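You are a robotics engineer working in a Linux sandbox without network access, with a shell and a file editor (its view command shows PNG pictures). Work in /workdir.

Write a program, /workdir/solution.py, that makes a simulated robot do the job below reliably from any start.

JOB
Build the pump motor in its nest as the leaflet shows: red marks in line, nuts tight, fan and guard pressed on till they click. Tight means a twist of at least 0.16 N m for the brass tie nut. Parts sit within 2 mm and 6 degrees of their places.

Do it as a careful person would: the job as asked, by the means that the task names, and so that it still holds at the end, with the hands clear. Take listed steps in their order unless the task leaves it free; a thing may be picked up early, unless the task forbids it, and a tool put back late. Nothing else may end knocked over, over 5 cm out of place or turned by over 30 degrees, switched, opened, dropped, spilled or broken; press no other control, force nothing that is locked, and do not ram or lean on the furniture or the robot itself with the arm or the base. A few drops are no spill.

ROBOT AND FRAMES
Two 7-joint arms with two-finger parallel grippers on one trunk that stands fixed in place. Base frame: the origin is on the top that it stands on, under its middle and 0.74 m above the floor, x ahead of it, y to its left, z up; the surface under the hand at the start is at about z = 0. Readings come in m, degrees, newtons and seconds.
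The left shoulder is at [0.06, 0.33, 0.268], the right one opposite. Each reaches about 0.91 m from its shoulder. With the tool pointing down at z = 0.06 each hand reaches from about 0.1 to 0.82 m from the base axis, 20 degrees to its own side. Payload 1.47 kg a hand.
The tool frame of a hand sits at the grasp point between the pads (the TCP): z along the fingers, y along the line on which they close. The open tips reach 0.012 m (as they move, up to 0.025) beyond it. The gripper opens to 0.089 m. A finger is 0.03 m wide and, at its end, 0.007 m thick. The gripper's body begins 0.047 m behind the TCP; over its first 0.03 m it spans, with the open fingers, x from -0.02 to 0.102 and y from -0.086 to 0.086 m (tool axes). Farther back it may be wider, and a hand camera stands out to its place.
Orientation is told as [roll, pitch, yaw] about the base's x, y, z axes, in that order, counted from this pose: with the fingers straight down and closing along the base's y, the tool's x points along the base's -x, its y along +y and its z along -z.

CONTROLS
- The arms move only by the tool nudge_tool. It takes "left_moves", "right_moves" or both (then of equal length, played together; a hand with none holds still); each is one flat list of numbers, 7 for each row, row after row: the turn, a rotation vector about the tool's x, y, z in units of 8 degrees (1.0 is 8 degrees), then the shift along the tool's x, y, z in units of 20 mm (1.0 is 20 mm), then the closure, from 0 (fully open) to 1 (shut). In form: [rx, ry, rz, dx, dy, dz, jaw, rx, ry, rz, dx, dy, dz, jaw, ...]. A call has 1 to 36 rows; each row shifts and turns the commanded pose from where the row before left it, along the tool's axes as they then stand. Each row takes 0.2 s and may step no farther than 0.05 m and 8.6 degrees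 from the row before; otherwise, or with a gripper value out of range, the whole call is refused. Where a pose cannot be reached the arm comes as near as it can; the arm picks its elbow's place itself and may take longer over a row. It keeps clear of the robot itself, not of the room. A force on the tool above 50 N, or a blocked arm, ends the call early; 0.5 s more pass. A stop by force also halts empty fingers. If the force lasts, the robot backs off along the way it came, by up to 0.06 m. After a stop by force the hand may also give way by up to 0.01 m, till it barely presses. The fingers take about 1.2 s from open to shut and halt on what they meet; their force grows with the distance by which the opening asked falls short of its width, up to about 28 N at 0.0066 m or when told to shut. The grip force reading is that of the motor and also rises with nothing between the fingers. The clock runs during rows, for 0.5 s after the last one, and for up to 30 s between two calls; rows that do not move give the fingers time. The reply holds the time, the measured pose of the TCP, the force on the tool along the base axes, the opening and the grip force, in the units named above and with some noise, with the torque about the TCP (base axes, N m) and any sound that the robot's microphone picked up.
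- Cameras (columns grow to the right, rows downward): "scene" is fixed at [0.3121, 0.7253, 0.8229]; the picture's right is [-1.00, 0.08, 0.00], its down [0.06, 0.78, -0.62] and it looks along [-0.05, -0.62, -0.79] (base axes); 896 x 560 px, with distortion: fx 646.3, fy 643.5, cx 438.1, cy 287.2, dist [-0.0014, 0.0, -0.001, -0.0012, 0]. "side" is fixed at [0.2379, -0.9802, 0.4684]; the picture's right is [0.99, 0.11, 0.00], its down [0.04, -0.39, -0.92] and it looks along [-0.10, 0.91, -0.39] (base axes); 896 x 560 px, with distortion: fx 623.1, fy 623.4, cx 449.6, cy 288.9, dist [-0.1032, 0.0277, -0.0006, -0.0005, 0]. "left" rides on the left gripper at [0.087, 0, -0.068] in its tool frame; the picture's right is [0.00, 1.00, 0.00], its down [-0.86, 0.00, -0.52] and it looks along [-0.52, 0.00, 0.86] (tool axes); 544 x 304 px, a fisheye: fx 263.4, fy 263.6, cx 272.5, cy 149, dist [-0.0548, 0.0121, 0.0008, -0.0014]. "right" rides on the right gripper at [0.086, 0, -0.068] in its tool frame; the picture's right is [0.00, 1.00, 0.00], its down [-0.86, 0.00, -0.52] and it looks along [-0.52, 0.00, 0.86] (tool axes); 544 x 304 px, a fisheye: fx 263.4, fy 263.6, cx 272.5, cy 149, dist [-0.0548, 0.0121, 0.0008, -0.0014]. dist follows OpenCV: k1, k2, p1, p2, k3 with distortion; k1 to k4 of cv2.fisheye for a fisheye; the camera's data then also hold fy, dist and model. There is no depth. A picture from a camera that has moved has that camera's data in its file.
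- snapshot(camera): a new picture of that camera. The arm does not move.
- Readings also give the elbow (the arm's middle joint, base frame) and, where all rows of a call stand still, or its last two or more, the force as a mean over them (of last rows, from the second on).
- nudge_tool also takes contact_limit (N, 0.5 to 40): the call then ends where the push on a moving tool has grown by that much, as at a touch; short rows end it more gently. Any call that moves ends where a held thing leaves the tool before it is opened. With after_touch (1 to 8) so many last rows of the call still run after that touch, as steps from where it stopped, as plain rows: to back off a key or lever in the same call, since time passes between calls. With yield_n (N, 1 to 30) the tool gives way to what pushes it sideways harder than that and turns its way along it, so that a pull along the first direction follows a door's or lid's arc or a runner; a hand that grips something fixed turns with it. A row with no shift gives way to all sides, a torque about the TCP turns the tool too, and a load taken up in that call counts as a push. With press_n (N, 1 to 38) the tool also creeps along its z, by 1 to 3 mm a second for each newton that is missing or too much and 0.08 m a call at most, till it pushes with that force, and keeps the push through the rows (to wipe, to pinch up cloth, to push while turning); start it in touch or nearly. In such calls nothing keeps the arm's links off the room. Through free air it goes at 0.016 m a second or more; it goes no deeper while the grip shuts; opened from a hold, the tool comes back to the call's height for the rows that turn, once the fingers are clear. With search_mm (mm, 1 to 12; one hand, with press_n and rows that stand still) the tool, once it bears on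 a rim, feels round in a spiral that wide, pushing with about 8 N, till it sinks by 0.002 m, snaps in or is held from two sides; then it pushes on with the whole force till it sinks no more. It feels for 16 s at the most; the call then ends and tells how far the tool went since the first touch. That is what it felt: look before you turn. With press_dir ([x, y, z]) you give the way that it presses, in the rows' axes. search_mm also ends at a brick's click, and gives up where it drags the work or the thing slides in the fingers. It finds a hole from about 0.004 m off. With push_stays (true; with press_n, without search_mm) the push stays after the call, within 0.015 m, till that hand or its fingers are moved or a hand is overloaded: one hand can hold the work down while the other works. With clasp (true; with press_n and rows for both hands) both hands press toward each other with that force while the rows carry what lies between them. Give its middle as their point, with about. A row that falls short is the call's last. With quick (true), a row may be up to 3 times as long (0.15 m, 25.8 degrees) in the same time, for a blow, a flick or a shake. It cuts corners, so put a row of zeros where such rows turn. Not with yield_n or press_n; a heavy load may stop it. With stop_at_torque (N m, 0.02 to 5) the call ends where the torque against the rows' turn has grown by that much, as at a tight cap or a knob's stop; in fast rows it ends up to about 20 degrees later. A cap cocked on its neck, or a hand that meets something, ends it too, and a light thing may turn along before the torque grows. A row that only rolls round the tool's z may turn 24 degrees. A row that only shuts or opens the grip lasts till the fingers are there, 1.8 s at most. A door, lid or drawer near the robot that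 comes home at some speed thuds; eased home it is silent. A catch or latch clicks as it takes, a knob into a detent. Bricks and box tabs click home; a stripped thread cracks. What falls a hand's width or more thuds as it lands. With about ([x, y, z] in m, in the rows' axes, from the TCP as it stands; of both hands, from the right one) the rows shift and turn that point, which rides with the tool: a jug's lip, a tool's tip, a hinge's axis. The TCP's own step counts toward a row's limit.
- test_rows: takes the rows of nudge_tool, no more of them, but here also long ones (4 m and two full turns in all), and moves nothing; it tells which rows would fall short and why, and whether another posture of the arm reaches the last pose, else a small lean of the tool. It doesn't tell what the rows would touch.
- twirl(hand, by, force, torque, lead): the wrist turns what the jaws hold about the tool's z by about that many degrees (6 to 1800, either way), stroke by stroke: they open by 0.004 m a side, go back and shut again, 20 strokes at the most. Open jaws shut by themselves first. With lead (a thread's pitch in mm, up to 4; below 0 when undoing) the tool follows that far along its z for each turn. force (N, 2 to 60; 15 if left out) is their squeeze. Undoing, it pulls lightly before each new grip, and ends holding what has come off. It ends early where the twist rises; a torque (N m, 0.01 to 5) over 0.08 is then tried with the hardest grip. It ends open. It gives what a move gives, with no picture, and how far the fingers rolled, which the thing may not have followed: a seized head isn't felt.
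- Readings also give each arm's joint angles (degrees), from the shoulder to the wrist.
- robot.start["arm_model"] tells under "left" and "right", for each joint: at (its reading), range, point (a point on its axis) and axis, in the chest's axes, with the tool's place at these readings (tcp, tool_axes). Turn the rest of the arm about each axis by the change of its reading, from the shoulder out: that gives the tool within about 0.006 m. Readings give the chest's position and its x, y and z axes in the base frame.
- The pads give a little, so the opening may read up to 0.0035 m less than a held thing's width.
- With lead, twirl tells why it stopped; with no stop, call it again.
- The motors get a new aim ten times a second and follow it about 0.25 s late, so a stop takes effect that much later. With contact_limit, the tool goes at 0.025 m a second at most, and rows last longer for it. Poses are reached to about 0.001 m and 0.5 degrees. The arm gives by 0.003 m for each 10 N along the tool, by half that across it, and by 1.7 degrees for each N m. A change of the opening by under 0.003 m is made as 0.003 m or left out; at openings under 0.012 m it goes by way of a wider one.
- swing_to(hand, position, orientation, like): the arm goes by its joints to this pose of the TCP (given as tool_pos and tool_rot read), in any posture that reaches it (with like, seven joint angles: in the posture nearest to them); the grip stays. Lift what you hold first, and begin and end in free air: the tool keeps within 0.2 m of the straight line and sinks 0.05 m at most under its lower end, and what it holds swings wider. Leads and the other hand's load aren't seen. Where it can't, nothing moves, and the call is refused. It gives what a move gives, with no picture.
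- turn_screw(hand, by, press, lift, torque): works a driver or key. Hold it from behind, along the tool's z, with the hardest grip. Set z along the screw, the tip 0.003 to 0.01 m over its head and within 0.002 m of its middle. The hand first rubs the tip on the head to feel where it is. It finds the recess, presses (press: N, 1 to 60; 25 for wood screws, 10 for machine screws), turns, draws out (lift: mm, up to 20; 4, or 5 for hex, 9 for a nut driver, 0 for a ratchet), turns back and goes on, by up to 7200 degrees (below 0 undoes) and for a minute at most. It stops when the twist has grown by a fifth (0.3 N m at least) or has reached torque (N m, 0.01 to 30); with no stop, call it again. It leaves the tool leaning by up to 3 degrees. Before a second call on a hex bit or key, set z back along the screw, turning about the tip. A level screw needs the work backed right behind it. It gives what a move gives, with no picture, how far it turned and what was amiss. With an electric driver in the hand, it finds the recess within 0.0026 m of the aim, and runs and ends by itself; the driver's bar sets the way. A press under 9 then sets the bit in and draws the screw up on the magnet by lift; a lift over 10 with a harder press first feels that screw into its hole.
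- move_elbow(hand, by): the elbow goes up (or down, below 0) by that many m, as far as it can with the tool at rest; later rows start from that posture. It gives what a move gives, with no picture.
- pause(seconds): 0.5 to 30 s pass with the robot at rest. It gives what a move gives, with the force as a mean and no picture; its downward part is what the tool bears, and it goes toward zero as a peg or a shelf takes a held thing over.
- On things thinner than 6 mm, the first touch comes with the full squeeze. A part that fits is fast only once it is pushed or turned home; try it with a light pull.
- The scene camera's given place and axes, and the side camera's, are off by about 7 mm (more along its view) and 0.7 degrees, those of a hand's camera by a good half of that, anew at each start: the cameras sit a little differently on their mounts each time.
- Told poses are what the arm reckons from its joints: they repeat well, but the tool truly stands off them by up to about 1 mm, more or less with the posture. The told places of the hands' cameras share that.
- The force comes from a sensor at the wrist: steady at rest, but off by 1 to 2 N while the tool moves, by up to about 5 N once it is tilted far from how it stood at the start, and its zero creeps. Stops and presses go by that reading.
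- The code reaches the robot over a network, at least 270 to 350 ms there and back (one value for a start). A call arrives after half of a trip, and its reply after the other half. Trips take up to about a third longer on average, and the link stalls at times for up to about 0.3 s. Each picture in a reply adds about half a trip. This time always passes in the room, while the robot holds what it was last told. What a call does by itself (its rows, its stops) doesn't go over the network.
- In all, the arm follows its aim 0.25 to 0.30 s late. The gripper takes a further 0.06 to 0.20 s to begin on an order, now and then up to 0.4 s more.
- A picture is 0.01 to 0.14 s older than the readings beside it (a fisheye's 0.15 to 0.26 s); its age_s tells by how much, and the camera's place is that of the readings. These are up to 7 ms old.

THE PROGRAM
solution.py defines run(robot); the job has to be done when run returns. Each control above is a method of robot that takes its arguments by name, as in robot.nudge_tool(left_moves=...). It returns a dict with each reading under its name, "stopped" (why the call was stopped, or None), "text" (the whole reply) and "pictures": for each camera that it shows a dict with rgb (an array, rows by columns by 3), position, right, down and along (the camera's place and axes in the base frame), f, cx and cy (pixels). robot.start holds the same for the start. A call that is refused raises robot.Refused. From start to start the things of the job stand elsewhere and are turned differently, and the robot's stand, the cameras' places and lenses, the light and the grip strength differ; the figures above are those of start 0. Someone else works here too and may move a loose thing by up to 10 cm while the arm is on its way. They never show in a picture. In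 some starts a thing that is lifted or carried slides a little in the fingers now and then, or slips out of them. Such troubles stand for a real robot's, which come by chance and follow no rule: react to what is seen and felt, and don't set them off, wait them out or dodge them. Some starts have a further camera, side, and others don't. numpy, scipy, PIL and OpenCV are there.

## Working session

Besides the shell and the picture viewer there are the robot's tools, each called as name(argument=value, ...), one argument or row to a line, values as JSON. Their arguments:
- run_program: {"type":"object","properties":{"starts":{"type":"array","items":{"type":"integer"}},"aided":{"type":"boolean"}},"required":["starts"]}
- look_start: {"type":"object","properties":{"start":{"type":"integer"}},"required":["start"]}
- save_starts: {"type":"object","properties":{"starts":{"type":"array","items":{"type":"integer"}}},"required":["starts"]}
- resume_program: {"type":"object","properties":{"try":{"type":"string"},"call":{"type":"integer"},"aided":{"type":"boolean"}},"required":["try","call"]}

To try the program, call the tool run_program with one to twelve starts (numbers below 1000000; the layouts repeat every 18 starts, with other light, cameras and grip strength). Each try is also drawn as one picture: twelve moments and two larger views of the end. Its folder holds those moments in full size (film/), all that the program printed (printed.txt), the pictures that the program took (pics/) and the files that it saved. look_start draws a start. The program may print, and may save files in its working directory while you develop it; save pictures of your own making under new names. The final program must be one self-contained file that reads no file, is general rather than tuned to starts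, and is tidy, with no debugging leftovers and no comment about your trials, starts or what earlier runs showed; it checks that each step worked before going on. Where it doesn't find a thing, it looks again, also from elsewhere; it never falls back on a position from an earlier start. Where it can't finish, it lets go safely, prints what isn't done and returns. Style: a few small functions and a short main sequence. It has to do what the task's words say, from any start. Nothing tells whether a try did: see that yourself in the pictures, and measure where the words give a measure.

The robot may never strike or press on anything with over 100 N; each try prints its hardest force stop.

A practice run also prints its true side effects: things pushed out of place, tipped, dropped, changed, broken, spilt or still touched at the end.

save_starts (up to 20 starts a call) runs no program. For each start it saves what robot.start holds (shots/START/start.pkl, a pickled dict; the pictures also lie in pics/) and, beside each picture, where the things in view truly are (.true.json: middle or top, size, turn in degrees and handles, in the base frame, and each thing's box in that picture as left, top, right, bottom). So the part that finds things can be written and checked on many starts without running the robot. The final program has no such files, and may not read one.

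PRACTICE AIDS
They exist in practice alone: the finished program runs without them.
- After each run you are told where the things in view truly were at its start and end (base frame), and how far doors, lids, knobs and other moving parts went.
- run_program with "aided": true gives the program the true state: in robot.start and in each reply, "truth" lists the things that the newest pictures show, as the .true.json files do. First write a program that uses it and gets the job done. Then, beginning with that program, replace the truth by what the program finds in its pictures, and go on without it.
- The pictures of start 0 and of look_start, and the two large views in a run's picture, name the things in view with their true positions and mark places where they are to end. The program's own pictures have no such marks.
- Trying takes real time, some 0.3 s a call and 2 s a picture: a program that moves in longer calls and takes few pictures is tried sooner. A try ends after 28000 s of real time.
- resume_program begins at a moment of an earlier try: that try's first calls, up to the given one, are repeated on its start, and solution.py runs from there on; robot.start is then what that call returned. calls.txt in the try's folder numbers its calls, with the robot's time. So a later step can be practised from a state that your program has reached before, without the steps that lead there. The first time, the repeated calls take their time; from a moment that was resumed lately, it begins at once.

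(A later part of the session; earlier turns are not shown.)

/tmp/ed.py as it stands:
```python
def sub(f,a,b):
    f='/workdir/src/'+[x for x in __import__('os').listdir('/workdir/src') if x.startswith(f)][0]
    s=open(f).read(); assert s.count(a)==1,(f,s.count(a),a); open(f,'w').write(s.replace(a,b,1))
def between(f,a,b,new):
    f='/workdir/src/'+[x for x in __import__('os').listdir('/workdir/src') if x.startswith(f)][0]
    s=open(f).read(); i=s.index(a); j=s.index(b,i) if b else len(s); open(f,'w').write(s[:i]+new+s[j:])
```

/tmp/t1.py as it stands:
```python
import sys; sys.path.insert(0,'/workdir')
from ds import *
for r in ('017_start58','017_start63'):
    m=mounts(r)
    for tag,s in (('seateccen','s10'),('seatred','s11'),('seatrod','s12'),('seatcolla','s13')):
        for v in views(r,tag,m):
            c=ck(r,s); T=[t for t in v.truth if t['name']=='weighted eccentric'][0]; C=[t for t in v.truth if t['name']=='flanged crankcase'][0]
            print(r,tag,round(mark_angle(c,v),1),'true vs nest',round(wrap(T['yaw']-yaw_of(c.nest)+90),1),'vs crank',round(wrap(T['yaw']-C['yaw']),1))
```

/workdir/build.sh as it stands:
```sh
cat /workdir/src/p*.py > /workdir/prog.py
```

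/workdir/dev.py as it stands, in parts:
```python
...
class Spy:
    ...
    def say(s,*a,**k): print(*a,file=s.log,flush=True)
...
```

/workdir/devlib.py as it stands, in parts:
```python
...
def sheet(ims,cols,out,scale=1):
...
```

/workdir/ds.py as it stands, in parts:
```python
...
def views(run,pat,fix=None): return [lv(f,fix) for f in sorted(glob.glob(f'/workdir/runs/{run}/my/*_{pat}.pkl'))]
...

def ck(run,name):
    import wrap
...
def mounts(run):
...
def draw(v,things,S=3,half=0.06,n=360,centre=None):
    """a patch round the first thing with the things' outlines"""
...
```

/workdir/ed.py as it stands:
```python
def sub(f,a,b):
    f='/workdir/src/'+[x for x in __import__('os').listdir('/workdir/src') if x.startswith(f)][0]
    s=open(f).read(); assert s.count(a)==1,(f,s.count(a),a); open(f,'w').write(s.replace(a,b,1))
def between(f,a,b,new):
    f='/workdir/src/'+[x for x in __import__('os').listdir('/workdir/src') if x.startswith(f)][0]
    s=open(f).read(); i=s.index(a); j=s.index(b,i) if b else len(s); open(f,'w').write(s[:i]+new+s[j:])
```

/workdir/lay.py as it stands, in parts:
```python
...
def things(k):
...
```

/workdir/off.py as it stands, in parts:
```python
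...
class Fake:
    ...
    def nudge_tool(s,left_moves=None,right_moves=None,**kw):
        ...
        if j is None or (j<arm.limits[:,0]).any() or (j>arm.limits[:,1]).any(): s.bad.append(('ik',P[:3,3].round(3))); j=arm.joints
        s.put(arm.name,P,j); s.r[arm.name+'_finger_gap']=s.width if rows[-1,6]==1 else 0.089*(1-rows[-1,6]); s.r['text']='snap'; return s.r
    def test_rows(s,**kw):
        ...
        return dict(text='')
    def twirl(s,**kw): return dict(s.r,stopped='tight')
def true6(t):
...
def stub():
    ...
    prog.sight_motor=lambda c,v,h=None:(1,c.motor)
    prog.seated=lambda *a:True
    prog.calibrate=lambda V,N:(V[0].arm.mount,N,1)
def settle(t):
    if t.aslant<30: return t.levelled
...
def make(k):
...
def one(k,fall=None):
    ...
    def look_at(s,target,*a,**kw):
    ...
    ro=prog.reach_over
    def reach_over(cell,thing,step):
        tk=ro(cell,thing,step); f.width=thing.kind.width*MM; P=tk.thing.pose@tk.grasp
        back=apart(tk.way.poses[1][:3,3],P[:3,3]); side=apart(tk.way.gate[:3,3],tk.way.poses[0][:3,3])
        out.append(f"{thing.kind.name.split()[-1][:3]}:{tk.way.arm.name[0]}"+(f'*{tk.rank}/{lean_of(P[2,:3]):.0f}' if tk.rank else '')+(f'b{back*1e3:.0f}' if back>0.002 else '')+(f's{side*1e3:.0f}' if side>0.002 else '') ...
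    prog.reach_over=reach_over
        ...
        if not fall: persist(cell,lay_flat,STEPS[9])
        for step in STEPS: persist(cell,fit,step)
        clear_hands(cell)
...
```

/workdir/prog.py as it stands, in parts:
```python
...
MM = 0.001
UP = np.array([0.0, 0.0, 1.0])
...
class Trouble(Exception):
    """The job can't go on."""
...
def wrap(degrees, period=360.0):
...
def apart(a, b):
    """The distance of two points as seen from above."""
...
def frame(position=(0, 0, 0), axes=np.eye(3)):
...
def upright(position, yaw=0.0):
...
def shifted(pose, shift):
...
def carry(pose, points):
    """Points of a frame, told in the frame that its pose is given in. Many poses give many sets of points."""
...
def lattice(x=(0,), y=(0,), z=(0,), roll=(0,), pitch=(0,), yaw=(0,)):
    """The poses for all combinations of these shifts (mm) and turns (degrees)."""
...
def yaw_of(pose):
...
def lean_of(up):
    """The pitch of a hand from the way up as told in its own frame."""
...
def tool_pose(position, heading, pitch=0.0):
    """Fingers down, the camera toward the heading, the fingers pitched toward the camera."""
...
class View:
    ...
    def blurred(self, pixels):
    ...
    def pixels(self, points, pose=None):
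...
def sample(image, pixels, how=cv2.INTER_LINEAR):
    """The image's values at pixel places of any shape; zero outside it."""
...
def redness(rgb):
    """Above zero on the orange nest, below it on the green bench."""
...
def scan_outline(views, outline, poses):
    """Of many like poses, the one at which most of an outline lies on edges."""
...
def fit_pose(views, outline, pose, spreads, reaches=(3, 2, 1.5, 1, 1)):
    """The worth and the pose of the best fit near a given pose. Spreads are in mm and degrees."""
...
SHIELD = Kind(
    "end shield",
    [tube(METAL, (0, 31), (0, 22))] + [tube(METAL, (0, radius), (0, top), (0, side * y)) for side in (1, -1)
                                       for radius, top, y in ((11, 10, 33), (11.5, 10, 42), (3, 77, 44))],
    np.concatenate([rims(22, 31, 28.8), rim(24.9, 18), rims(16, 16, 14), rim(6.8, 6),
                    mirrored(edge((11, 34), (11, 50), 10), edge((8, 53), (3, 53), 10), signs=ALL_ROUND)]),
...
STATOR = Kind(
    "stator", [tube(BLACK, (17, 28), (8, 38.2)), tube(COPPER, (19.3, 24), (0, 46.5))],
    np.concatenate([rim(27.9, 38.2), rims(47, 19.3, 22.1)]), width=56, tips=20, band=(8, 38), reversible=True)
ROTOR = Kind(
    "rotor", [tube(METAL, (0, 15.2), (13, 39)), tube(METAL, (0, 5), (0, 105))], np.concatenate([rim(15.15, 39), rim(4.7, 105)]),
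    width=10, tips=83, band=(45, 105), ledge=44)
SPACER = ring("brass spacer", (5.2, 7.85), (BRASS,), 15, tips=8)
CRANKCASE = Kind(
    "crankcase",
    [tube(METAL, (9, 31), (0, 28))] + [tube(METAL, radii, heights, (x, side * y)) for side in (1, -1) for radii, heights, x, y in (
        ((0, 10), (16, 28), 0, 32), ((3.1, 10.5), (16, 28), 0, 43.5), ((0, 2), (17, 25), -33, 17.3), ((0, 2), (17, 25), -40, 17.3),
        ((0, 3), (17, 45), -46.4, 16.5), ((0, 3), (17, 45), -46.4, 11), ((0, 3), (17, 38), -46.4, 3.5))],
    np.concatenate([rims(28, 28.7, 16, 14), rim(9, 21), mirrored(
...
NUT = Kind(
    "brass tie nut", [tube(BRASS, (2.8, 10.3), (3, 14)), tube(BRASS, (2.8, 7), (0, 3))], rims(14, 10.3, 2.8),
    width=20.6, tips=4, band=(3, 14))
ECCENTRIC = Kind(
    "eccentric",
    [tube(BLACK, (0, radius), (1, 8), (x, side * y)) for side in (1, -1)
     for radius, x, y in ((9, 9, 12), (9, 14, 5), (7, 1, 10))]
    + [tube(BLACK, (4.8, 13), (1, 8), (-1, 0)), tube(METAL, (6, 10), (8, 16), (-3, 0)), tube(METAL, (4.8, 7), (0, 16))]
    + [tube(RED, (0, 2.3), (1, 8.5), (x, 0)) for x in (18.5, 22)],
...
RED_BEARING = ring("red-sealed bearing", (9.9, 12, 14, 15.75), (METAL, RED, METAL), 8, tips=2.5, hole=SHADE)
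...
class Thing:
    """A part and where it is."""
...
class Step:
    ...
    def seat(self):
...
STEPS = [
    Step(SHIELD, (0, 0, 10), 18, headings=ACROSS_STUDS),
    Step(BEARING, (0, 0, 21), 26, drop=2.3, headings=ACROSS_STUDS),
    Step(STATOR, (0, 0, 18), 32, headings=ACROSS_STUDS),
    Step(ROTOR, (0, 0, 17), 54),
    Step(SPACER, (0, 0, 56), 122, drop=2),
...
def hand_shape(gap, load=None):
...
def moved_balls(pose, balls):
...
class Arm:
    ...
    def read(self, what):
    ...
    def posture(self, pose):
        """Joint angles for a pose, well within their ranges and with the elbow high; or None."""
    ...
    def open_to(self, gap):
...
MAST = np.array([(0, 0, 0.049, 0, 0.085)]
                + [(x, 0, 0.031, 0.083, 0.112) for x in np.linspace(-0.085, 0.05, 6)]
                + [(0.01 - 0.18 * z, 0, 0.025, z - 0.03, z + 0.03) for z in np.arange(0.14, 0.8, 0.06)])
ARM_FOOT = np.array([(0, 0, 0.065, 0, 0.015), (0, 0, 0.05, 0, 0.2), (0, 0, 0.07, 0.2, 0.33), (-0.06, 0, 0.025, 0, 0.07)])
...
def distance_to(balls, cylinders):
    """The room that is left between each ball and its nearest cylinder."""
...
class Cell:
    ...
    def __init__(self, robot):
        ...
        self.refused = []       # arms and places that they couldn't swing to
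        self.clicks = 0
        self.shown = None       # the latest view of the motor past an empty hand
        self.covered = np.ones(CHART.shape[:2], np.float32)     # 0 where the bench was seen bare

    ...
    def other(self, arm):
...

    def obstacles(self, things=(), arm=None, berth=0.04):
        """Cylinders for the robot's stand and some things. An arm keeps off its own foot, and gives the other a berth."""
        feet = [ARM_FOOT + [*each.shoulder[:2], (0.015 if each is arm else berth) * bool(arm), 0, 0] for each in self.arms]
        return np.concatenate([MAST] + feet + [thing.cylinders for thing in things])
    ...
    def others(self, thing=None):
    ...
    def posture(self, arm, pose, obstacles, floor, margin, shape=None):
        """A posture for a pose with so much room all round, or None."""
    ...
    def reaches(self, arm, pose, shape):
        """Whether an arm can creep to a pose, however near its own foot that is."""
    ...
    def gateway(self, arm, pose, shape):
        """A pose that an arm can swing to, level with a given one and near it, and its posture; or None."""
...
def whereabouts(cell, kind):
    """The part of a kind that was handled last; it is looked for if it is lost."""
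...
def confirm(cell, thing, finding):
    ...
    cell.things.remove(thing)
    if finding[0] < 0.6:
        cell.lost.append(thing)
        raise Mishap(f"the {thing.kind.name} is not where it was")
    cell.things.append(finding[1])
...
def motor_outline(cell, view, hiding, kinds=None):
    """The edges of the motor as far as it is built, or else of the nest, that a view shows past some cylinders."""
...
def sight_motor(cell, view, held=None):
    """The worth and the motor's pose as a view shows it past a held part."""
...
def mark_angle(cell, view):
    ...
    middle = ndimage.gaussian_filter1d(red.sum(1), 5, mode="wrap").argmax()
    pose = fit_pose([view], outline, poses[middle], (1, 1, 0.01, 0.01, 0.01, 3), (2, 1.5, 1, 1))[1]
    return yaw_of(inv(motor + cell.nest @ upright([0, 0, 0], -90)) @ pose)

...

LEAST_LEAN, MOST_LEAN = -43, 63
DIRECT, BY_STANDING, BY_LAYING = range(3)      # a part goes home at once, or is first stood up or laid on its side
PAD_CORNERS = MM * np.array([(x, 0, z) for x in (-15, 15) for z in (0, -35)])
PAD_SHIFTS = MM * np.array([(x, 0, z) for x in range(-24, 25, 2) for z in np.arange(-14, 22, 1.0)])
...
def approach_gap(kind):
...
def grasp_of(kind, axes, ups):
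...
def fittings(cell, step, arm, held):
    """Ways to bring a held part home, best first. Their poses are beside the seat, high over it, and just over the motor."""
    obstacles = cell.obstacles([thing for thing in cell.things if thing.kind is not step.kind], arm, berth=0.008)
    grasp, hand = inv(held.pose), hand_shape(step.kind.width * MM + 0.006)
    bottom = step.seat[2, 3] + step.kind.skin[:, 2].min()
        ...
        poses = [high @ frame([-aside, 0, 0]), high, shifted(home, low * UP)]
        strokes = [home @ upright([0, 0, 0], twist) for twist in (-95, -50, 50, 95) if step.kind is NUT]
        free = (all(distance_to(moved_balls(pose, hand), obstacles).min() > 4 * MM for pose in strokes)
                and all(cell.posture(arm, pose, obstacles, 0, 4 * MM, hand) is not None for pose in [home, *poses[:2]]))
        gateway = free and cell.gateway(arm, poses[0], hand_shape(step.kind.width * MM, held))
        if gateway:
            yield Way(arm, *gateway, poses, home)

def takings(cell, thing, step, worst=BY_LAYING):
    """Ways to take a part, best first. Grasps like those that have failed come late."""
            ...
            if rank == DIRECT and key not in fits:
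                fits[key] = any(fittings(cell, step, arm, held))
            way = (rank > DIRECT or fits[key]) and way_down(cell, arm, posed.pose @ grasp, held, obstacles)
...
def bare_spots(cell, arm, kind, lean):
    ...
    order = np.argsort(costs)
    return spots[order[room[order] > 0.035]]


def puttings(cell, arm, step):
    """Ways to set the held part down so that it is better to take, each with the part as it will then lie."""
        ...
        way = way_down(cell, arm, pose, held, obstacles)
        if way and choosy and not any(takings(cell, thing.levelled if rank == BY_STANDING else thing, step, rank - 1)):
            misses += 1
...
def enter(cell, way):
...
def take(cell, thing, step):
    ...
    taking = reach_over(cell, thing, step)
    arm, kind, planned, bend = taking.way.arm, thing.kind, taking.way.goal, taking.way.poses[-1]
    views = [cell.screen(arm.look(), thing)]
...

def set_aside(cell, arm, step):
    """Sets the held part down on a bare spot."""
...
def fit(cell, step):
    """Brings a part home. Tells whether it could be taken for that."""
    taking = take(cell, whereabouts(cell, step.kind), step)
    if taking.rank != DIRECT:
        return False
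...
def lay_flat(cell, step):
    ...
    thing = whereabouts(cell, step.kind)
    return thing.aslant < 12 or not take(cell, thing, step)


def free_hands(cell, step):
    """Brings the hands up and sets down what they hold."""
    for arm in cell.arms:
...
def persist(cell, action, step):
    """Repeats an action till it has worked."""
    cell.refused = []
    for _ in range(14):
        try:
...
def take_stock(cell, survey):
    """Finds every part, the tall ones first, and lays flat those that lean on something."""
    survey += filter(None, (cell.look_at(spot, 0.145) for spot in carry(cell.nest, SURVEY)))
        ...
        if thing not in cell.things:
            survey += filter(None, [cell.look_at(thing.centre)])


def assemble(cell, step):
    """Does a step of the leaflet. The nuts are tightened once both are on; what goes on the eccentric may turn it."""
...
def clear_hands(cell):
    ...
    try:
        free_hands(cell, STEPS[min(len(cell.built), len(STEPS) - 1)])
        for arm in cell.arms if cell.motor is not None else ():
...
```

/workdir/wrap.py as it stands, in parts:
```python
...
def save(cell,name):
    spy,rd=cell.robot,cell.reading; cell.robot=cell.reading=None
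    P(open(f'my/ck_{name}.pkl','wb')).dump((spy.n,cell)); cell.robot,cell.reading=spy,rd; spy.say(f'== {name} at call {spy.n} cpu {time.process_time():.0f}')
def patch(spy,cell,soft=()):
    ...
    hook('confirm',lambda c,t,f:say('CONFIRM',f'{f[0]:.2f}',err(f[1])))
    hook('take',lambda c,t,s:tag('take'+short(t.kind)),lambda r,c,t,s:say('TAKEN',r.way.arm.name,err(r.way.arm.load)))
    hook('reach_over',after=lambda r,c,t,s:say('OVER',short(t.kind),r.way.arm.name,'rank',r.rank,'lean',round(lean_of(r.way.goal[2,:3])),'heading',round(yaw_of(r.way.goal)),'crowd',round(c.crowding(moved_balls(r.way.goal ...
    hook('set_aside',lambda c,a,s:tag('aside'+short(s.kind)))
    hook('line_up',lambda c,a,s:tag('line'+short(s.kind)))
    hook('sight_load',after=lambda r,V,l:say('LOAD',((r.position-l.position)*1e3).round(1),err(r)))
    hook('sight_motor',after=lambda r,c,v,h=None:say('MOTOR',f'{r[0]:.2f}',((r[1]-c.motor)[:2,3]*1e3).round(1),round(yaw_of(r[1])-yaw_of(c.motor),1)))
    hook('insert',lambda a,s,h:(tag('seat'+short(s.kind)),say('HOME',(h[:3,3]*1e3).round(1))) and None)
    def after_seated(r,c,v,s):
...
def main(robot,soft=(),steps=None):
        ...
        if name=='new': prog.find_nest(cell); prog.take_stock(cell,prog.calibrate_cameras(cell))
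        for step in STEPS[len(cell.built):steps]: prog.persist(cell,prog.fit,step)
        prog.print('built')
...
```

View /workdir/v/a.png

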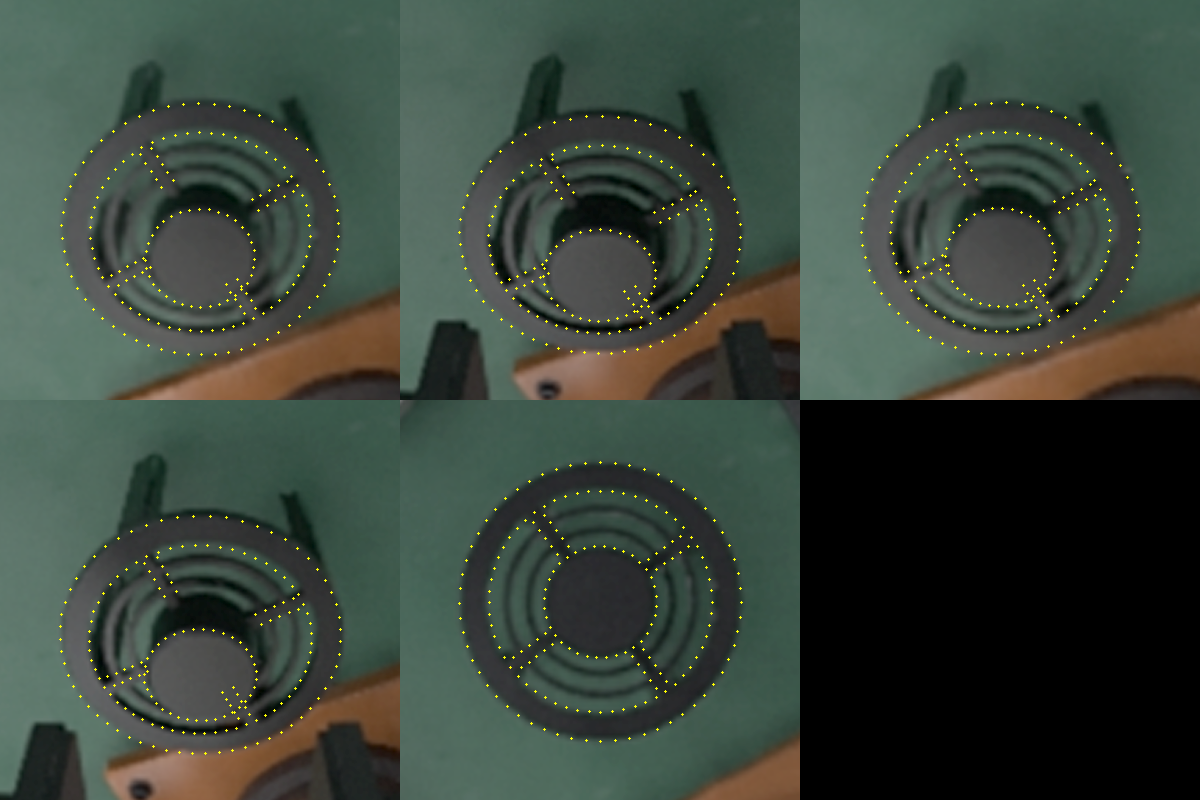

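```bash
cd /workdir && grep -h CONFIRM runs/01[67]_*/log.txt | awk '$2<1.0' | cut -c1-110; cat > /tmp/t4.py <<'E'
import sys; sys.path.insert(0,'/workdir')
from ds import *
r='017_start63'; m=mounts(r); v=views(r,'seatrod',m)[0]; c=ck(r,'s12')
motor, outline = sight_motor(c, v)[1], motor_outline(c, v, MAST, (ECCENTRIC, RED_BEARING))
poses = motor @ lattice(yaw=range(360))
red = sample(redness(v.blurred(1)), v.pixels(carry(poses, MM * np.array([(21, 0, 88.3), (22.5, 0, 88.3)]))))
mid=ndimage.gaussian_filter1d(red.sum(1), 5, mode="wrap").argmax(); print(mid,(inv(c.motor)@motor)[:3,3],yaw_of(inv(c.motor)@motor))
pose = fit_pose([v], outline, poses[mid], (1, 1, 0.01, 0.01, 0.01, 3), (2, 1.5, 1, 1))[1]
print((inv(motor)@pose)[:3,3],yaw_of(inv(motor)@pose))
ims=[]
for P in (poses[mid],pose):
    k=copy.copy(ECCENTRIC); k.outline=outline
    ims.append(draw(v,[Thing(k,P)],half=0.055,n=600,centre=motor[:3,3]+[0,0,.088]))
sheet(ims,2,'v/a.png')
E
python /tmp/t4.py
```

```text
CONFIRM 0.91 stato [408.7 412.5 -0.1] y-0 t0 ERR 0.7,0.5,-0.1
CONFIRM 0.80 stato [408.2 412.1 -0.0] y-0 t0 ERR 0.2,0.1,-0.0
CONFIRM 0.87 stato [396.0 -105.1 -0.0] y-53 t0 ERR 1.0,1.9,-0.0
CONFIRM 0.87 stato [394.8 -106.5 0.1] y-53 t0 ERR -0.2,0.5,0.1
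CONFIRM 0.80 stato [394.8 -106.7 0.1] y-53 t0 ERR -0.2,0.3,0.1
CONFIRM 0.81 stato [394.9 -106.7 0.2] y-53 t0 ERR -0.1,0.3,0.2
CONFIRM 0.90 stato [276.6 -92.2 -0.0] y-42 t0 ERR -0.4,0.8,-0.0
CONFIRM 0.92 stato [276.4 -92.5 -0.1] y-42 t0 ERR -0.6,0.5,-0.1
CONFIRM 0.87 stato [276.7 -92.3 -0.2] y-42 t0 ERR -0.3,0.7,-0.2
CONFIRM 0.88 stato [276.4 -92.5 -0.1] y-42 t0 ERR -0.6,0.5,-0.1
CONFIRM 0.89 stato [367.9 -94.4 -0.0] y-52 t0 ERR -0.1,0.6,-0.0
CONFIRM 0.90 stato [367.4 -94.6 0.0] y-52 t0 ERR -0.6,0.4,0.0
CONFIRM 0.80 stato [367.4 -94.7 0.0] y-52 t0 ERR -0.6,0.3,0.0
CONFIRM 0.82 stato [367.2 -94.7 0.1] y-52 t0 ERR -0.8,0.3,0.1
CONFIRM 0.72 eccen [256.1 -328.8 38.9] y-95 t107 ERR 65.1,-358.3,43.9 y25.0 truetilt 27 c[0.189, 0.026, 0.015]
CONFIRM 0.64 eccen [253.8 -328.3 38.9] y-87 t107 ERR 62.8,-357.8,43.9 y32.7 truetilt 27 c[0.189, 0.026, 0.015]
CONFIRM 0.53 stato [245.5 166.5 -0.1] y-0 t0 ERR 18.5,81.5,-0.1
CONFIRM 0.50 stato [181.5 14.5 -0.0] y21 t0 ERR -1.5,3.5,-0.0
CONFIRM 0.99 stato [305.5 73.8 0.1] y29 t0 ERR 0.5,-0.2,0.1
CONFIRM 0.96 stato [399.2 134.6 0.1] y45 t0 ERR 0.2,0.6,0.1
CONFIRM 0.48 stato [121.5 105.1 0.0] y1 t0 ERR -0.5,4.1,0.0
CONFIRM 0.96 stato [121.8 100.3 0.1] y0 t0 ERR -0.2,-0.7,0.1
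CONFIRM 0.38 stato [181.6 -16.7 -0.0] y-11 t0 ERR -1.4,2.3,-0.0
CONFIRM 0.97 stato [183.0 -19.4 0.1] y0 t0 ERR -0.0,-0.4,0.1
CONFIRM 0.93 stato [183.1 -19.6 0.2] y0 t0 ERR 0.1,-0.6,0.2
CONFIRM 0.84 rotor [79.4 39.6 -0.0] y-0 t0 ERR 0.4,0.6,-0.0
CONFIRM 0.79 rotor [79.0 39.4 -0.0] y0 t0 ERR -0.0,0.4,-0.0
CONFIRM 0.53 stato [229.2 62.8 -0.1] y-0 t0 ERR -54.8,17.8,-0.1
CONFIRM 0.91 black [166.8 19.5 0.0] y0 t0 ERR -65.2,1.5,0.0
CONFIRM 0.05 black [172.2 16.2 0.0] y0 t0 ERR -59.8,-1.8,0.0
CONFIRM 0.84 guard [250.2 157.4 0.2] y51 t0 ERR -0.8,-0.6,0.2 y0.3
CONFIRM 0.74 guard [250.0 157.0 0.2] y142 t0 ERR -1.0,-1.0,0.2 y1.4
CONFIRM 0.83 guard [250.5 158.2 0.3] y140 t0 ERR -0.5,0.2,0.3 y-0.9
CONFIRM 0.75 guard [250.5 157.7 0.6] y144 t0 ERR -0.5,-0.3,0.6 y2.6
CONFIRM 0.99 stato [149.1 -69.7 -0.1] y86 t0 ERR 0.1,0.3,-0.1
8 [ 0.     -0.0007  0.    ] 0.07809828964926066
[0.0001 0.0001 0.    ] 7.327056178843025
```

View /workdir/v/a.png

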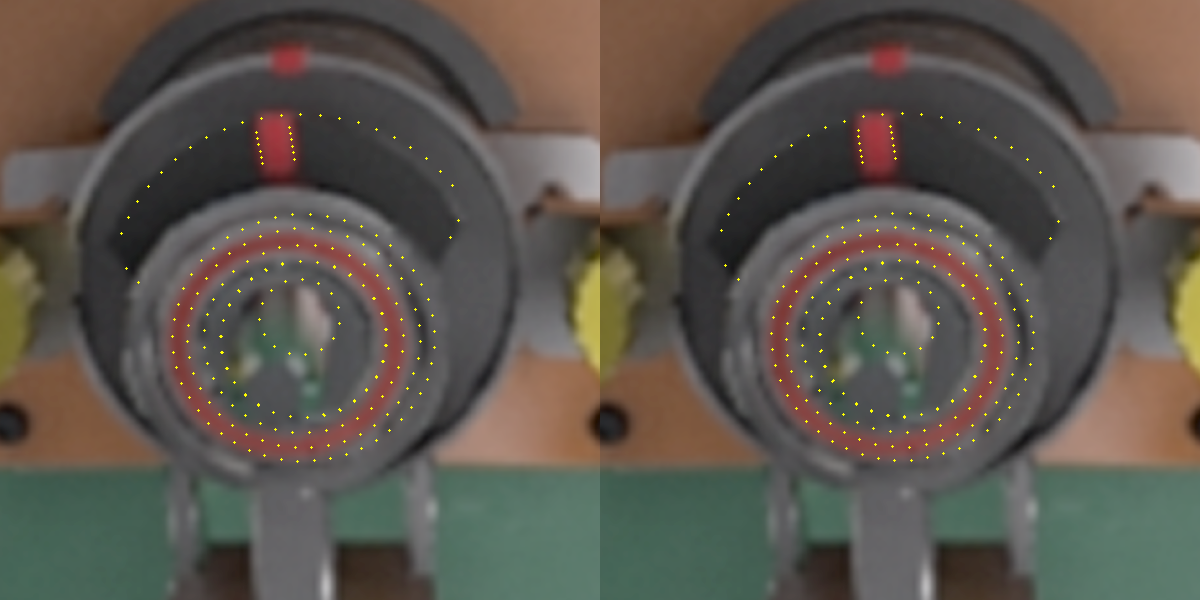

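```bash
cd /workdir && python - <<'E'
from ed import *
sub('p6','''    pose = fit_pose([view], outline, poses[middle], (1, 1, 0.01, 0.01, 0.01, 3), (2, 1.5, 1, 1))[1]
''','''    steps = np.arange(-2.5, 2.6, 0.5)
    pose = scan_outline([view], outline, poses[middle] @ lattice(x=steps, y=steps, yaw=range(-8, 9, 2)))
    pose = fit_pose([view], outline, pose, (1, 1, 0.01, 0.01, 0.01, 3), (1.5, 1, 1))[1]
''')
sub('p6','''    if finding[0] < 0.6:
        cell.lost.append(thing)
''','''    if finding[0] < max(0.6 - 0.07 * cell.doubts, 0.35):
        cell.lost.append(thing)
        cell.doubts += 1
''')
sub('p5','        self.clicks = 0\n','        self.doubts = 0         # how often the part in question didn\'t show where it was thought to be\n        self.clicks = 0\n')
sub('p8','    cell.refused = []\n','    cell.refused, cell.doubts = [], 0\n')
s=open('wrap.py').read()
s=s.replace("hook('line_up',lambda c,a,s:tag('line'+short(s.kind)))","""hook('line_up',lambda c,w:tag('line'+short(STEPS[min(len(c.built),14)].kind)))
    hook('mark_angle',after=lambda r,c,v:say('MARK',round(r,1),'true',[round(wrap(t['yaw']-yaw_of(c.nest)+90),1) for n in ('weighted eccentric','flanged crankcase') for t in spy.seen if t['name']==n]))
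    hook('tighten',after=lambda r,c,s:say('TIGHT',r))
    hook('step_back',lambda c,a:tag('seat'+short(STEPS[min(len(c.built),14)].kind)))""")
s=s.replace("lambda a,s,h:(tag('seat'+short(s.kind)),say('HOME',(h[:3,3]*1e3).round(1))) and None)","lambda a,s,h:say('HOME',(h[:3,3]*1e3).round(1)))")
s=s.replace("prog.persist(cell,prog.fit,step)","prog.assemble(cell,step)")
s=s.replace("cell.robot=cell.reading=None","cell.robot=cell.reading=None; sh=cell.shown; cell.shown=None").replace("cell.robot,cell.reading=spy,rd;","cell.robot,cell.reading,cell.shown=spy,rd,sh;")
open('wrap.py','w').write(s)
s=open('off.py').read()
s=s.replace("def twirl(s,**kw): return dict(s.r,stopped='tight')","def twirl(s,**kw): return dict(s.r,text='rose to the torque',**{'fingers rolled':900})")
s=s.replace("s.r['text']='snap'","s.r['text']='heard: snap' if kw.get('contact_limit',0)>20 else ''")
s=s.replace("    prog.seated=lambda *a:True\n","    prog.seated=lambda *a:True\n    import itertools; A=itertools.cycle([0,9,0,0,0]); prog.mark_angle=lambda *a:next(A)\n")
s=s.replace("for step in STEPS: persist(cell,fit,step)","for step in STEPS: assemble(cell,step)")
open('off.py','w').write(s)
E
sh build.sh; sed -i 's/^def ck(run,name):/def ck0(run,name):/' ds.py; cat >> ds.py <<'E'
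def ck(run,name):
    c=ck0(run,name)
    for k,v in dict(refused=[],doubts=0,clicks=0,shown=None).items(): c.__dict__.setdefault(k,v)
    return c
E
python /tmp/t1.py; time OMP_NUM_THREADS=1 python off.py
```

```text
017_start58 seateccen 1.9 true vs nest 1.7 vs crank 4.0
017_start58 seatred 9.1 true vs nest 10.7 vs crank 11.0
017_start63 seateccen -1.1 true vs nest -0.7 vs crank -1.0
017_start63 seatred 2.3 true vs nest 3.3 vs crank 2.0
017_start63 seatrod 2.5 true vs nest 3.3 vs crank 2.0
017_start63 seatcolla 1.3 true vs nest 3.3 vs crank 2.0
0 8s {'swing': 147, 'nudge': 313} || bad0 shi:l bea:l sta:l rot:l spa:l*1/-30 spa:l cra:r nut:l nut:l*1/-30b25s40 nut:l bea:rs40 ecc:r bea:l rod:r*1/-25s40 rod:r col:r fan:r gua:r*1/10b16s40 gua:r
1 7s {'swing': 134, 'nudge': 287} |X| bad0 shi:l bea:l sta:r*1/0 sta:l rot:r*1/-20s40 rot:r spa:rs40 cra:l nut:r nut:r bea:r ecc:r bea:r rod:r col:r fan:l gua:l
2 6s {'swing': 96, 'nudge': 121} || bad0 shi:l*1/-10 shi:r bea:l*1/0 bea:r sta:r rot:l*1/0 rot:l spa:l TROUBLE no hand can get at the crankcase
3 11s {'swing': 163, 'nudge': 366} X|| bad2 shi:l*1/0 shi:r bea:l*1/0 bea:r sta:l*1/0 sta:r rot:l spa:l cra:r nut:r*1/10 nut:r nut:l*1/-30s40 nut:r bea:l ecc:r*1/-20b17s40 ecc:r bea:l*1/-10s40 bea:l rod:l*1/10b9s40 rod:r col:l fan:l gua:l
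4 9s {'swing': 177, 'nudge': 313} || bad0 ecc:l*1/-4 shi:l bea:l sta:rs40 rot:l spa:l*1/-30s40 spa:l cra:l nut:r nut:r bea:l ecc:l bea:l rod:r col:l*1/-20b17s40 col:l fan:l gua:l*1/-10 gua:l
5 11s {'swing': 165, 'nudge': 340} || bad0 shi:l*1/0 shi:r bea:l*1/0 bea:r sta:l*1/0 sta:r rot:l spa:l cra:l*1/10 cra:l nut:l nut:l*1/10s40 nut:r bea:l ecc:ls40 bea:r*1/10s40 bea:r rod:r col:l fan:l gua:l
6 7s {'swing': 140, 'nudge': 302} || bad0 shi:r bea:r sta:r rot:r spa:l cra:l*1/-5b4s40 cra:l nut:r nut:r bea:r ecc:r*1/-10s40 ecc:r bea:l*1/20b31s40 bea:l rod:r col:ls40 fan:l gua:l
7 7s {'swing': 146, 'nudge': 311} || bad2 ecc:r*1/-36 shi:l bea:l*1/-10 bea:l sta:l rot:l*1/10b9 rot:l spa:l cra:r nut:ls40 nut:r bea:r ecc:r bea:r rod:r col:r*1/-30s40 col:r fan:l gua:l
8 6s {'swing': 136, 'nudge': 291} || bad0 shi:r*1/-10b9s40 shi:l bea:l sta:l rot:l spa:l cra:r nut:r nut:l*1/-20b31s40 nut:l bea:l ecc:r bea:l rod:r col:rs40 fan:rs40 gua:l
9 6s {'swing': 133, 'nudge': 286} |X| bad0 shi:r bea:r*1/-20b31s40 bea:r sta:l rot:l spa:l cra:l nut:r nut:r bea:l*1/-10 bea:l ecc:l bea:l rod:r col:r fan:rs40 gua:r
10 9s {'swing': 141, 'nudge': 302} || bad0 shi:l bea:l sta:l rot:l spa:r*1/-30s40 spa:r cra:r nut:r nut:r bea:l*1/20b31s40 bea:l ecc:r bea:ls40 rod:r col:r fan:l*1/40s40 fan:r gua:r
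11 11s {'swing': 204, 'nudge': 401} X|XX| bad2 shi:l*1/-15 shi:r bea:r sta:l*1/0 sta:r rot:l*1/0 rot:r spa:l*1/-20 spa:r cra:r nut:r nut:r*1/-30b25s40 nut:r bea:l*1/0 bea:r ecc:r*1/10s40 ecc:r bea:r rod:l*1/0 rod:r col:r fan:l*1/0 fan:r gua:l*1/-10 gua:l
12 6s {'swing': 129, 'nudge': 283} |X| bad0 shi:l bea:l sta:l*1/-20s40 sta:l rot:l spa:l cra:r*1/-10 cra:r nut:l nut:r bea:r ecc:r bea:r rod:r col:r fan:r gua:r
13 10s {'swing': 154, 'nudge': 327} || bad0 shi:l*1/0 shi:r bea:r sta:l*1/0 sta:r rot:r spa:r*1/30b45s40 spa:l cra:l nut:r*1/-20b17s40 nut:r nut:r bea:l ecc:l bea:l*1/-40b32s120 bea:l rod:r col:l fan:l gua:l
14 8s {'swing': 191, 'nudge': 343} X|X| bad0 shi:l*1/-20s40 shi:r bea:l*1/-40b32 bea:r sta:l*1/-20 sta:r rot:r spa:l*1/0 spa:r cra:l*1/0 cra:r nut:rs40 nut:r bea:r ecc:r bea:r rod:rs40 col:r fan:rs40 gua:l
15 13s {'swing': 182, 'nudge': 376} XX|X| bad0 shi:l bea:l sta:l rot:l spa:l cra:r*1/0 cra:l nut:r nut:r*1/-30s40 nut:l bea:l*1/10s40 bea:l ecc:l*1/20b48s40 ecc:l bea:l rod:r*1/-0 rod:l col:r*1/-20 col:l fan:r*1/-10 fan:l gua:l*1/-20s40 gua:l
16 19s {'swing': 178, 'nudge': 340} || bad0 ecc:l*1/0 shi:l bea:l*1/-10 bea:l sta:r*1/10b24s40 sta:l rot:r*1/10 rot:r spa:l*1/20b17s80 spa:l cra:r nut:r nut:r bea:r ecc:r bea:r rod:r col:r fan:r*1/-20s40 fan:r gua:ls80
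17 8s {'swing': 126, 'nudge': 308} || bad0 shi:r*1/-20b31 shi:r bea:r sta:r rot:r spa:r cra:r*1/-15 cra:r nut:r*1/-20 nut:r nut:r bea:r*1/20b31s40 bea:r ecc:r bea:r rod:r col:r fan:l gua:l
real	1m23.272s
user	2m41.744s
sys	0m0.447s
```

```bash
cd /workdir && cat > /tmp/t5.py <<'E'
import sys; sys.path.insert(0,'/workdir')
from off import *
import off
stub(); f,cell,T=make(2); cell.motor=cell.nest@upright([0,0,0],-90); print('nest',cell.nest[:2,3],yaw_of(cell.nest))
cell.things=[t for t in T if t.kind not in(SHIELD,STATOR,ROTOR,SPACER)]; cell.built=[Thing(s.kind,cell.motor@s.seat) for s in STEPS[:5]]
th=[t for t in T if t.kind is CRANKCASE][0]; print(th.position,yaw_of(th.pose))
hand=hand_shape(approach_gap(CRANKCASE))
for rank in (0,1):
  for posed,grasp,aw in grasps(th,rank):
    P=posed.pose@grasp
    print(rank,round(yaw_of(P)),round(lean_of(P[2,:3])),'others',round(distance_to(moved_balls(P,hand),cell.obstacles(cell.others(th))).min()*1e3,1),'built',round(distance_to(moved_balls(P,hand),np.concatenate([t.cylinders for t in cell.built])).min()*1e3,1),[(cell.reaches(a,P,hand),a.posture(P) is not None) for a in cell.arms])
cell.built=[]
for arm in cell.arms[:1]:
  for h in (90,270):
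    held=Thing(SHIELD,inv(grasp_of(SHIELD,tool_pose([0,0,0],h)[:3,:3],[])))
    for spin in (0,180):
        home=cell.motor@STEPS[0].seat@upright([0,0,0],spin)@inv(held.pose)
        print(h,spin,round(yaw_of(home)),apart(home[:3,3],arm.shoulder),[None if arm.posture(P) is None else arm.posture(P).round() for P in (home,shifted(home,0.12*UP)@frame([-0.045,0,0]))], cell.gateway(arm,shifted(home,0.12*UP)@frame([-0.045,0,0]),hand_shape(0.062,held)) is not None)
E
python /tmp/t5.py
```

```text
nest [0.285 0.205] -45.0
[0.193  0.1653 0.    ] -132.0
0 -42 0 others -11.6 built -11.6 [(True, True), (True, True)]
0 138 0 others -11.6 built -11.6 [(True, True), (True, True)]
1 -42 -40 others -15.6 built -15.6 [(True, True), (True, True)]
1 -42 -35 others -12.5 built -12.5 [(True, True), (True, True)]
1 -42 -30 others -10.0 built -10.0 [(True, True), (True, True)]
1 -42 -25 others -7.7 built -7.7 [(True, True), (True, True)]
1 -42 -20 others -5.1 built -5.1 [(True, True), (True, True)]
1 -42 -15 others -2.3 built -2.3 [(True, True), (True, True)]
1 -42 -10 others -3.5 built -3.5 [(True, True), (True, True)]
1 -42 -5 others -8.0 built -8.0 [(True, True), (True, True)]
1 -42 0 others -11.6 built -11.6 [(True, True), (True, True)]
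1 -42 5 others -11.2 built -11.2 [(False, False), (True, True)]
1 -42 10 others -7.4 built -7.4 [(False, False), (True, True)]
1 -42 15 others -2.9 built -2.9 [(False, False), (True, True)]
1 -42 20 others 1.6 built 1.6 [(False, False), (False, True)]
1 -42 25 others -4.7 built 6.0 [(False, False), (False, True)]
1 -42 30 others -22.2 built 9.8 [(False, False), (False, True)]
1 -42 35 others -39.2 built 10.2 [(False, False), (False, True)]
1 -42 40 others -48.6 built 10.4 [(False, False), (False, True)]
1 -42 45 others -48.6 built 11.1 [(False, False), (False, True)]
1 -42 50 others -60.1 built 11.5 [(False, False), (False, True)]
1 -42 55 others -69.0 built 12.5 [(False, False), (False, True)]
1 -42 60 others -73.3 built 13.0 [(False, False), (False, True)]
1 138 -40 others -48.6 built 10.4 [(False, False), (False, True)]
1 138 -35 others -39.2 built 10.2 [(False, False), (False, True)]
1 138 -30 others -22.2 built 9.8 [(False, False), (False, True)]
1 138 -25 others -4.7 built 6.0 [(False, False), (False, True)]
1 138 -20 others 1.6 built 1.6 [(False, False), (False, True)]
1 138 -15 others -2.9 built -2.9 [(False, False), (True, True)]
1 138 -10 others -7.4 built -7.4 [(False, False), (True, True)]
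1 138 -5 others -11.2 built -11.2 [(False, False), (True, True)]
1 138 0 others -11.6 built -11.6 [(True, True), (True, True)]
1 138 5 others -8.0 built -8.0 [(True, True), (True, True)]
1 138 10 others -3.5 built -3.5 [(False, False), (True, True)]
1 138 15 others -2.3 built -2.3 [(False, False), (True, True)]
1 138 20 others -5.1 built -5.1 [(False, False), (True, True)]
1 138 25 others -7.7 built -7.7 [(False, False), (True, True)]
1 138 30 others -10.0 built -10.0 [(False, False), (True, True)]
1 138 35 others -12.5 built -12.5 [(False, False), (True, True)]
1 138 40 others -15.6 built -15.6 [(False, False), (True, True)]
1 138 45 others -19.2 built -19.2 [(False, False), (True, True)]
1 138 50 others -18.5 built -18.5 [(False, False), (True, True)]
1 138 55 others -22.0 built -22.0 [(False, False), (True, True)]
1 138 60 others -26.3 built -26.3 [(False, False), (True, True)]
90 0 -45 0.2574296408729966 [array([ 29., -17.,   0., 172.,   0.,  26., -16.]), array([ 26., -54.,   0., 169.,   0.,  65., -19.])] True
90 180 135 0.2574296408729966 [array([ 29., -17.,   0., 172.,   0.,  26., 164.]), array([  6., -32.,  25., 155.,  16.,  55., 153.])] True
270 0 135 0.2574296408729966 [array([ 29., -17.,   0., 172.,   0.,  26., 164.]), array([  6., -32.,  25., 155.,  16.,  55., 153.])] True
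270 180 -45 0.2574296408729966 [array([ 29., -17.,   0., 172.,   0.,  26., -16.]), array([ 26., -54.,   0., 169.,   0.,  65., -19.])] True
```

```bash
cd /workdir && python - <<'E'
from ed import *
sub('p5','''    def obstacles(self''','''    def step_of(self, kind):
        return next(step for step in STEPS[len(self.built):] if step.kind is kind)

    def obstacles(self''')
sub('p5','''    def obstacles(self, things=(), arm=None, berth=0.04):
        """Cylinders for the robot's stand and some things. An arm keeps off its own foot, and gives the other a berth."""
        feet = [ARM_FOOT + [*each.shoulder[:2], (0.015 if each is arm else berth) * bool(arm), 0, 0] for each in self.arms]''','''    def obstacles(self, things=(), arm=None):
        """Cylinders for the robot's stand and some things. A swinging arm keeps off its own foot, and well off the other."""
        feet = [ARM_FOOT + [*each.shoulder[:2], (0.015 if each is arm else 0.04) * bool(arm), 0, 0] for each in self.arms]''')
between('p7','    obstacles = cell.obstacles([thing for thing in cell.things if','    grasp, hand = inv','''    obstacles = cell.obstacles([thing for thing in cell.things if thing.kind is not step.kind])
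''')
between('p7','        strokes = [home','        gateway = free and cell.gateway(arm, poses[0]','''        strokes = [home @ upright([0, 0, 0], twist) for twist in (-95, -50, 50, 95) if step.kind is NUT]
        free = (all(distance_to(moved_balls(pose, hand), obstacles).min() > room
                    for some, room in (([home, *poses], 4 * MM), (strokes, 0.02)) for pose in some)
                and all(cell.reaches(arm, pose, hand) for pose in [home, *poses[:2]]))
''')
sub('p7','def takings(cell, thing, step, worst','def takings(cell, thing, worst')
sub('p7','any(fittings(cell, step, arm, held))','any(fittings(cell, cell.step_of(thing.kind), arm, held))')
sub('p7','def puttings(cell, arm, step)','def puttings(cell, arm)')
sub('p7','else thing, step, rank - 1))','else thing, rank - 1))')
sub('p7','return spots[order[room[order] > 0.035]]','return spots[order[(room[order] > 0.035) & (nest[order] > BY_THE_NEST + 0.01)]]')
sub('p7','LEAST_LEAN, MOST_LEAN = -43, 63\n','LEAST_LEAN, MOST_LEAN = -43, 63\nBY_THE_NEST = 0.15      # within this distance the motor may be in the way of a hand\n')
between('p8','def reach_over','    arm, kind, planned','''def reach_over(cell, wanted):
    """Brings an open hand high over a part, or else over a neighbour that may be in the way. Returns that and its taking."""
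    for thing in sorted(cell.things, key=lambda thing: apart(thing.centre, wanted.centre)):
        for taking in itertools.islice(takings(cell, thing), 150 * (apart(thing.centre, wanted.centre) < 0.13)):
            if abs(taking.way.arm.asked_gap - approach_gap(thing.kind)) > MM:
                taking.way.arm.open_to(approach_gap(thing.kind))
            if enter(cell, taking.way):
                return thing, taking
    raise Trouble(f"no hand can get at the {wanted.kind.name}")


def take(cell, wanted):
    """Grips a part, or a neighbour that is in its way, and lifts it."""
    thing, taking = reach_over(cell, wanted)
''')
sub('p8','def set_aside(cell, arm, step)','def set_aside(cell, arm)')
sub('p8','puttings(cell, arm, step)','puttings(cell, arm)')
sub('p8','''    taking = take(cell, whereabouts(cell, step.kind), step)
    if taking.rank != DIRECT:''','''    taking = take(cell, whereabouts(cell, step.kind))
    if taking.rank != DIRECT or taking.thing.kind is not step.kind:''')
sub('p8','''or not take(cell, thing, step)

''','''or not take(cell, thing)


def clear_nest(cell, step):
    """Takes up a part that the motor would keep the hands from by the time of its step. Tells whether there is none."""
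    whereabouts(cell, step.kind)
    later = copy.copy(cell)
    later.built = [Thing(each.kind, cell.motor @ each.seat) for each in STEPS[:STEPS.index(step)]]
    later.things = [thing for thing in cell.things if any(thing.kind is each.kind for each in STEPS[len(later.built):])]
    near = [thing for thing in cell.things if thing.kind is step.kind and apart(thing.centre, cell.nest[:3, 3]) < BY_THE_NEST]
    return not any(take(cell, thing) for thing in near if not any(takings(later, thing, DIRECT)))

''')
sub('p8','def free_hands(cell, step)','def free_hands(cell)')
sub('p8','set_aside(cell, arm, step)','set_aside(cell, arm)')
sub('p8','            free_hands(cell, step)\n','            free_hands(cell)\n')
sub('p8','free_hands(cell, STEPS[min(len(cell.built), len(STEPS) - 1)])','free_hands(cell)')
sub('p8','''            survey += filter(None, [cell.look_at(thing.centre)])
''','''            survey += filter(None, [cell.look_at(thing.centre)])
    for step in STEPS[1:]:
        persist(cell, clear_nest, step)
''')
sub('p8','"""Finds every part, the tall ones first, and lays flat those that lean on something."""','"""Finds every part, the tall ones first. Moves those that lean on something or stand too near the nest."""')
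s=open('off.py').read()
s=s.replace("def reach_over(cell,thing,step):\n        tk=ro(cell,thing,step);","def reach_over(cell,thing):\n        thing,tk=ro(cell,thing);").replace("else '')); return tk","else '')); return thing,tk")
s=s.replace("        for step in STEPS: assemble","        for step in STEPS[1:]: persist(cell,clear_nest,step)\n        out.append('|')\n        for step in STEPS: assemble")
open('off.py','w').write(s)
s=open('wrap.py').read()
s=s.replace("hook('take',lambda c,t,s:tag('take'+short(t.kind)),lambda r,c,t,s:","hook('take',lambda c,t:tag('take'+short(t.kind)),lambda r,c,t:")
s=s.replace("hook('reach_over',after=lambda r,c,t,s:say(","hook('reach_over',after=lambda r,c,w:over(r[1],c,r[0]))\n    over=(lambda r,c,t:say(")
s=s.replace("hook('set_aside',lambda c,a,s:tag('aside'+short(s.kind)))","hook('set_aside',lambda c,a:tag('aside'+short(a.held.kind)))")
open('wrap.py','w').write(s)
E
sh build.sh; time OMP_NUM_THREADS=1 python off.py
```

```text
0 9s {'swing': 144, 'nudge': 313} || bad0 | shi:l bea:l sta:l rot:l spa:l*1/-30 spa:l cra:r nut:l nut:l*1/-30b25s40 nut:l bea:rs40 ecc:r bea:l rod:r*1/-25s40 rod:r col:r fan:r gua:r*1/10b16s40 gua:r
1 7s {'swing': 115, 'nudge': 273} |X| bad0 | shi:r bea:r sta:r rot:r*1/-20s40 rot:r spa:rs40 cra:l nut:r nut:r bea:r ecc:r bea:r rod:r col:r fan:l gua:l
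2 10s {'swing': 120, 'nudge': 308} || bad0 bea:l*1/-30 cra:l | shi:l*1/-10 shi:l bea:l sta:l rot:l*1/0 rot:l spa:l cra:l nut:l nut:l bea:l ecc:l bea:l rod:l col:r fan:l gua:l
3 12s {'swing': 141, 'nudge': 326} X|| bad2 | shi:l bea:l sta:l rot:l spa:l cra:r nut:r*1/10 nut:r nut:l*1/-30s40 nut:l bea:l ecc:r*1/-20b17s40 ecc:r bea:l*1/-10s40 bea:l rod:l*1/10b9s40 rod:r col:l fan:l gua:l
4 11s {'swing': 178, 'nudge': 313} || bad0 ecc:l*1/-4 | shi:l bea:l sta:rs40 rot:l spa:l*1/-30s40 spa:l cra:l nut:r nut:r bea:l ecc:l bea:l rod:r col:l*1/-20b17s40 col:l fan:l gua:l*1/-10 gua:l
5 11s {'swing': 140, 'nudge': 287} || bad0 bea:l*1/-20 | shi:l bea:l sta:l rot:l spa:l cra:l*1/10 cra:l nut:l nut:ls40 bea:l ecc:ls40 bea:l rod:l col:l fan:l gua:l
6 8s {'swing': 139, 'nudge': 302} || bad0 | shi:r bea:r sta:r rot:r spa:l cra:l*1/-5b4s40 cra:l nut:r nut:r bea:r ecc:r*1/-10s40 ecc:r bea:l*1/20b31s40 bea:l rod:r col:ls40 fan:l gua:l
7 9s {'swing': 145, 'nudge': 311} || bad2 ecc:r*1/-36 | shi:l bea:l*1/-10 bea:l sta:l rot:l*1/10b9 rot:l spa:l cra:r nut:ls40 nut:r bea:r ecc:r bea:r rod:r col:r*1/-30s40 col:r fan:l gua:l
8 7s {'swing': 136, 'nudge': 290} || bad0 | shi:r*1/-10b9s40 shi:r bea:r sta:r rot:l spa:l cra:r nut:r nut:l*1/-20b31s40 nut:l bea:l ecc:r bea:l rod:r col:rs40 fan:rs40 gua:l
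9 7s {'swing': 133, 'nudge': 286} |X| bad0 | shi:r bea:r*1/-20b31s40 bea:r sta:l rot:l spa:l cra:l nut:r nut:r bea:l*1/-10 bea:l ecc:l bea:l rod:r col:r fan:rs40 gua:r
10 10s {'swing': 142, 'nudge': 301} || bad0 | shi:r bea:r sta:l rot:l spa:r*1/-30s40 spa:r cra:r nut:r nut:r bea:l*1/20b31s40 bea:l ecc:r bea:ls40 rod:r col:r fan:l*1/40s40 fan:r gua:r
11 11s {'swing': 164, 'nudge': 345} X|XX| bad4 | shi:l*1/-15 shi:r bea:r sta:l*1/0 sta:r rot:l spa:l*1/-20 spa:l cra:l nut:l nut:l*1/-30s40 nut:r bea:l ecc:l*1/-10 ecc:l bea:l rod:l col:l fan:l gua:l*1/-10 gua:l
12 7s {'swing': 130, 'nudge': 283} |X| bad0 | shi:l bea:l sta:l*1/-20s40 sta:l rot:l spa:l cra:r*1/-10 cra:r nut:l nut:r bea:r ecc:r bea:r rod:r col:r fan:r gua:r
13 12s {'swing': 143, 'nudge': 299} || bad0 nut:l*1/-20s40 | shi:l bea:r sta:l rot:l spa:l*1/-30 spa:l cra:l nut:l nut:l bea:l ecc:l bea:l*1/-40b32s120 bea:l rod:r col:l fan:l gua:l
14 9s {'swing': 164, 'nudge': 310} X|X| bad2 | shi:l*1/-20s40 shi:r bea:l*1/-40b32 bea:r sta:l*1/-20 sta:l rot:l spa:l cra:l nut:rs40 nut:r bea:l ecc:l bea:l rod:rs40 col:r fan:rs40 gua:l
15 41s {'swing': 105, 'nudge': 190} XX|X| bad2 ecc:l*1/20b48s40 | shi:l bea:l sta:l rot:l spa:l cra:r nut:r nut:r*1/-30s40 nut:r*1/0 nut:r*1/0 nut:r*1/0 nut:r*1/0 TROUBLE TIMEOUT in assemble>persist>free_hands>set_aside>puttings>way_down><genexpr>>distance_to
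16 18s {'swing': 176, 'nudge': 338} || bad0 ecc:l*1/0 | shi:r bea:l*1/-10 bea:l sta:r*1/10b24s40 sta:r rot:r*1/10 rot:r spa:l*1/20b17s80 spa:l cra:r nut:r nut:r bea:r ecc:r bea:r rod:r col:r fan:r*1/-20s40 fan:r gua:ls80
17 8s {'swing': 126, 'nudge': 308} || bad0 | shi:r*1/-20b31 shi:r bea:r sta:r rot:r spa:r cra:r*1/-15 cra:r nut:r*1/-20 nut:r nut:r bea:r*1/20b31s40 bea:r ecc:r bea:r rod:r col:r fan:l gua:l
real	1m51.753s
user	3m27.329s
sys	0m0.636s
```

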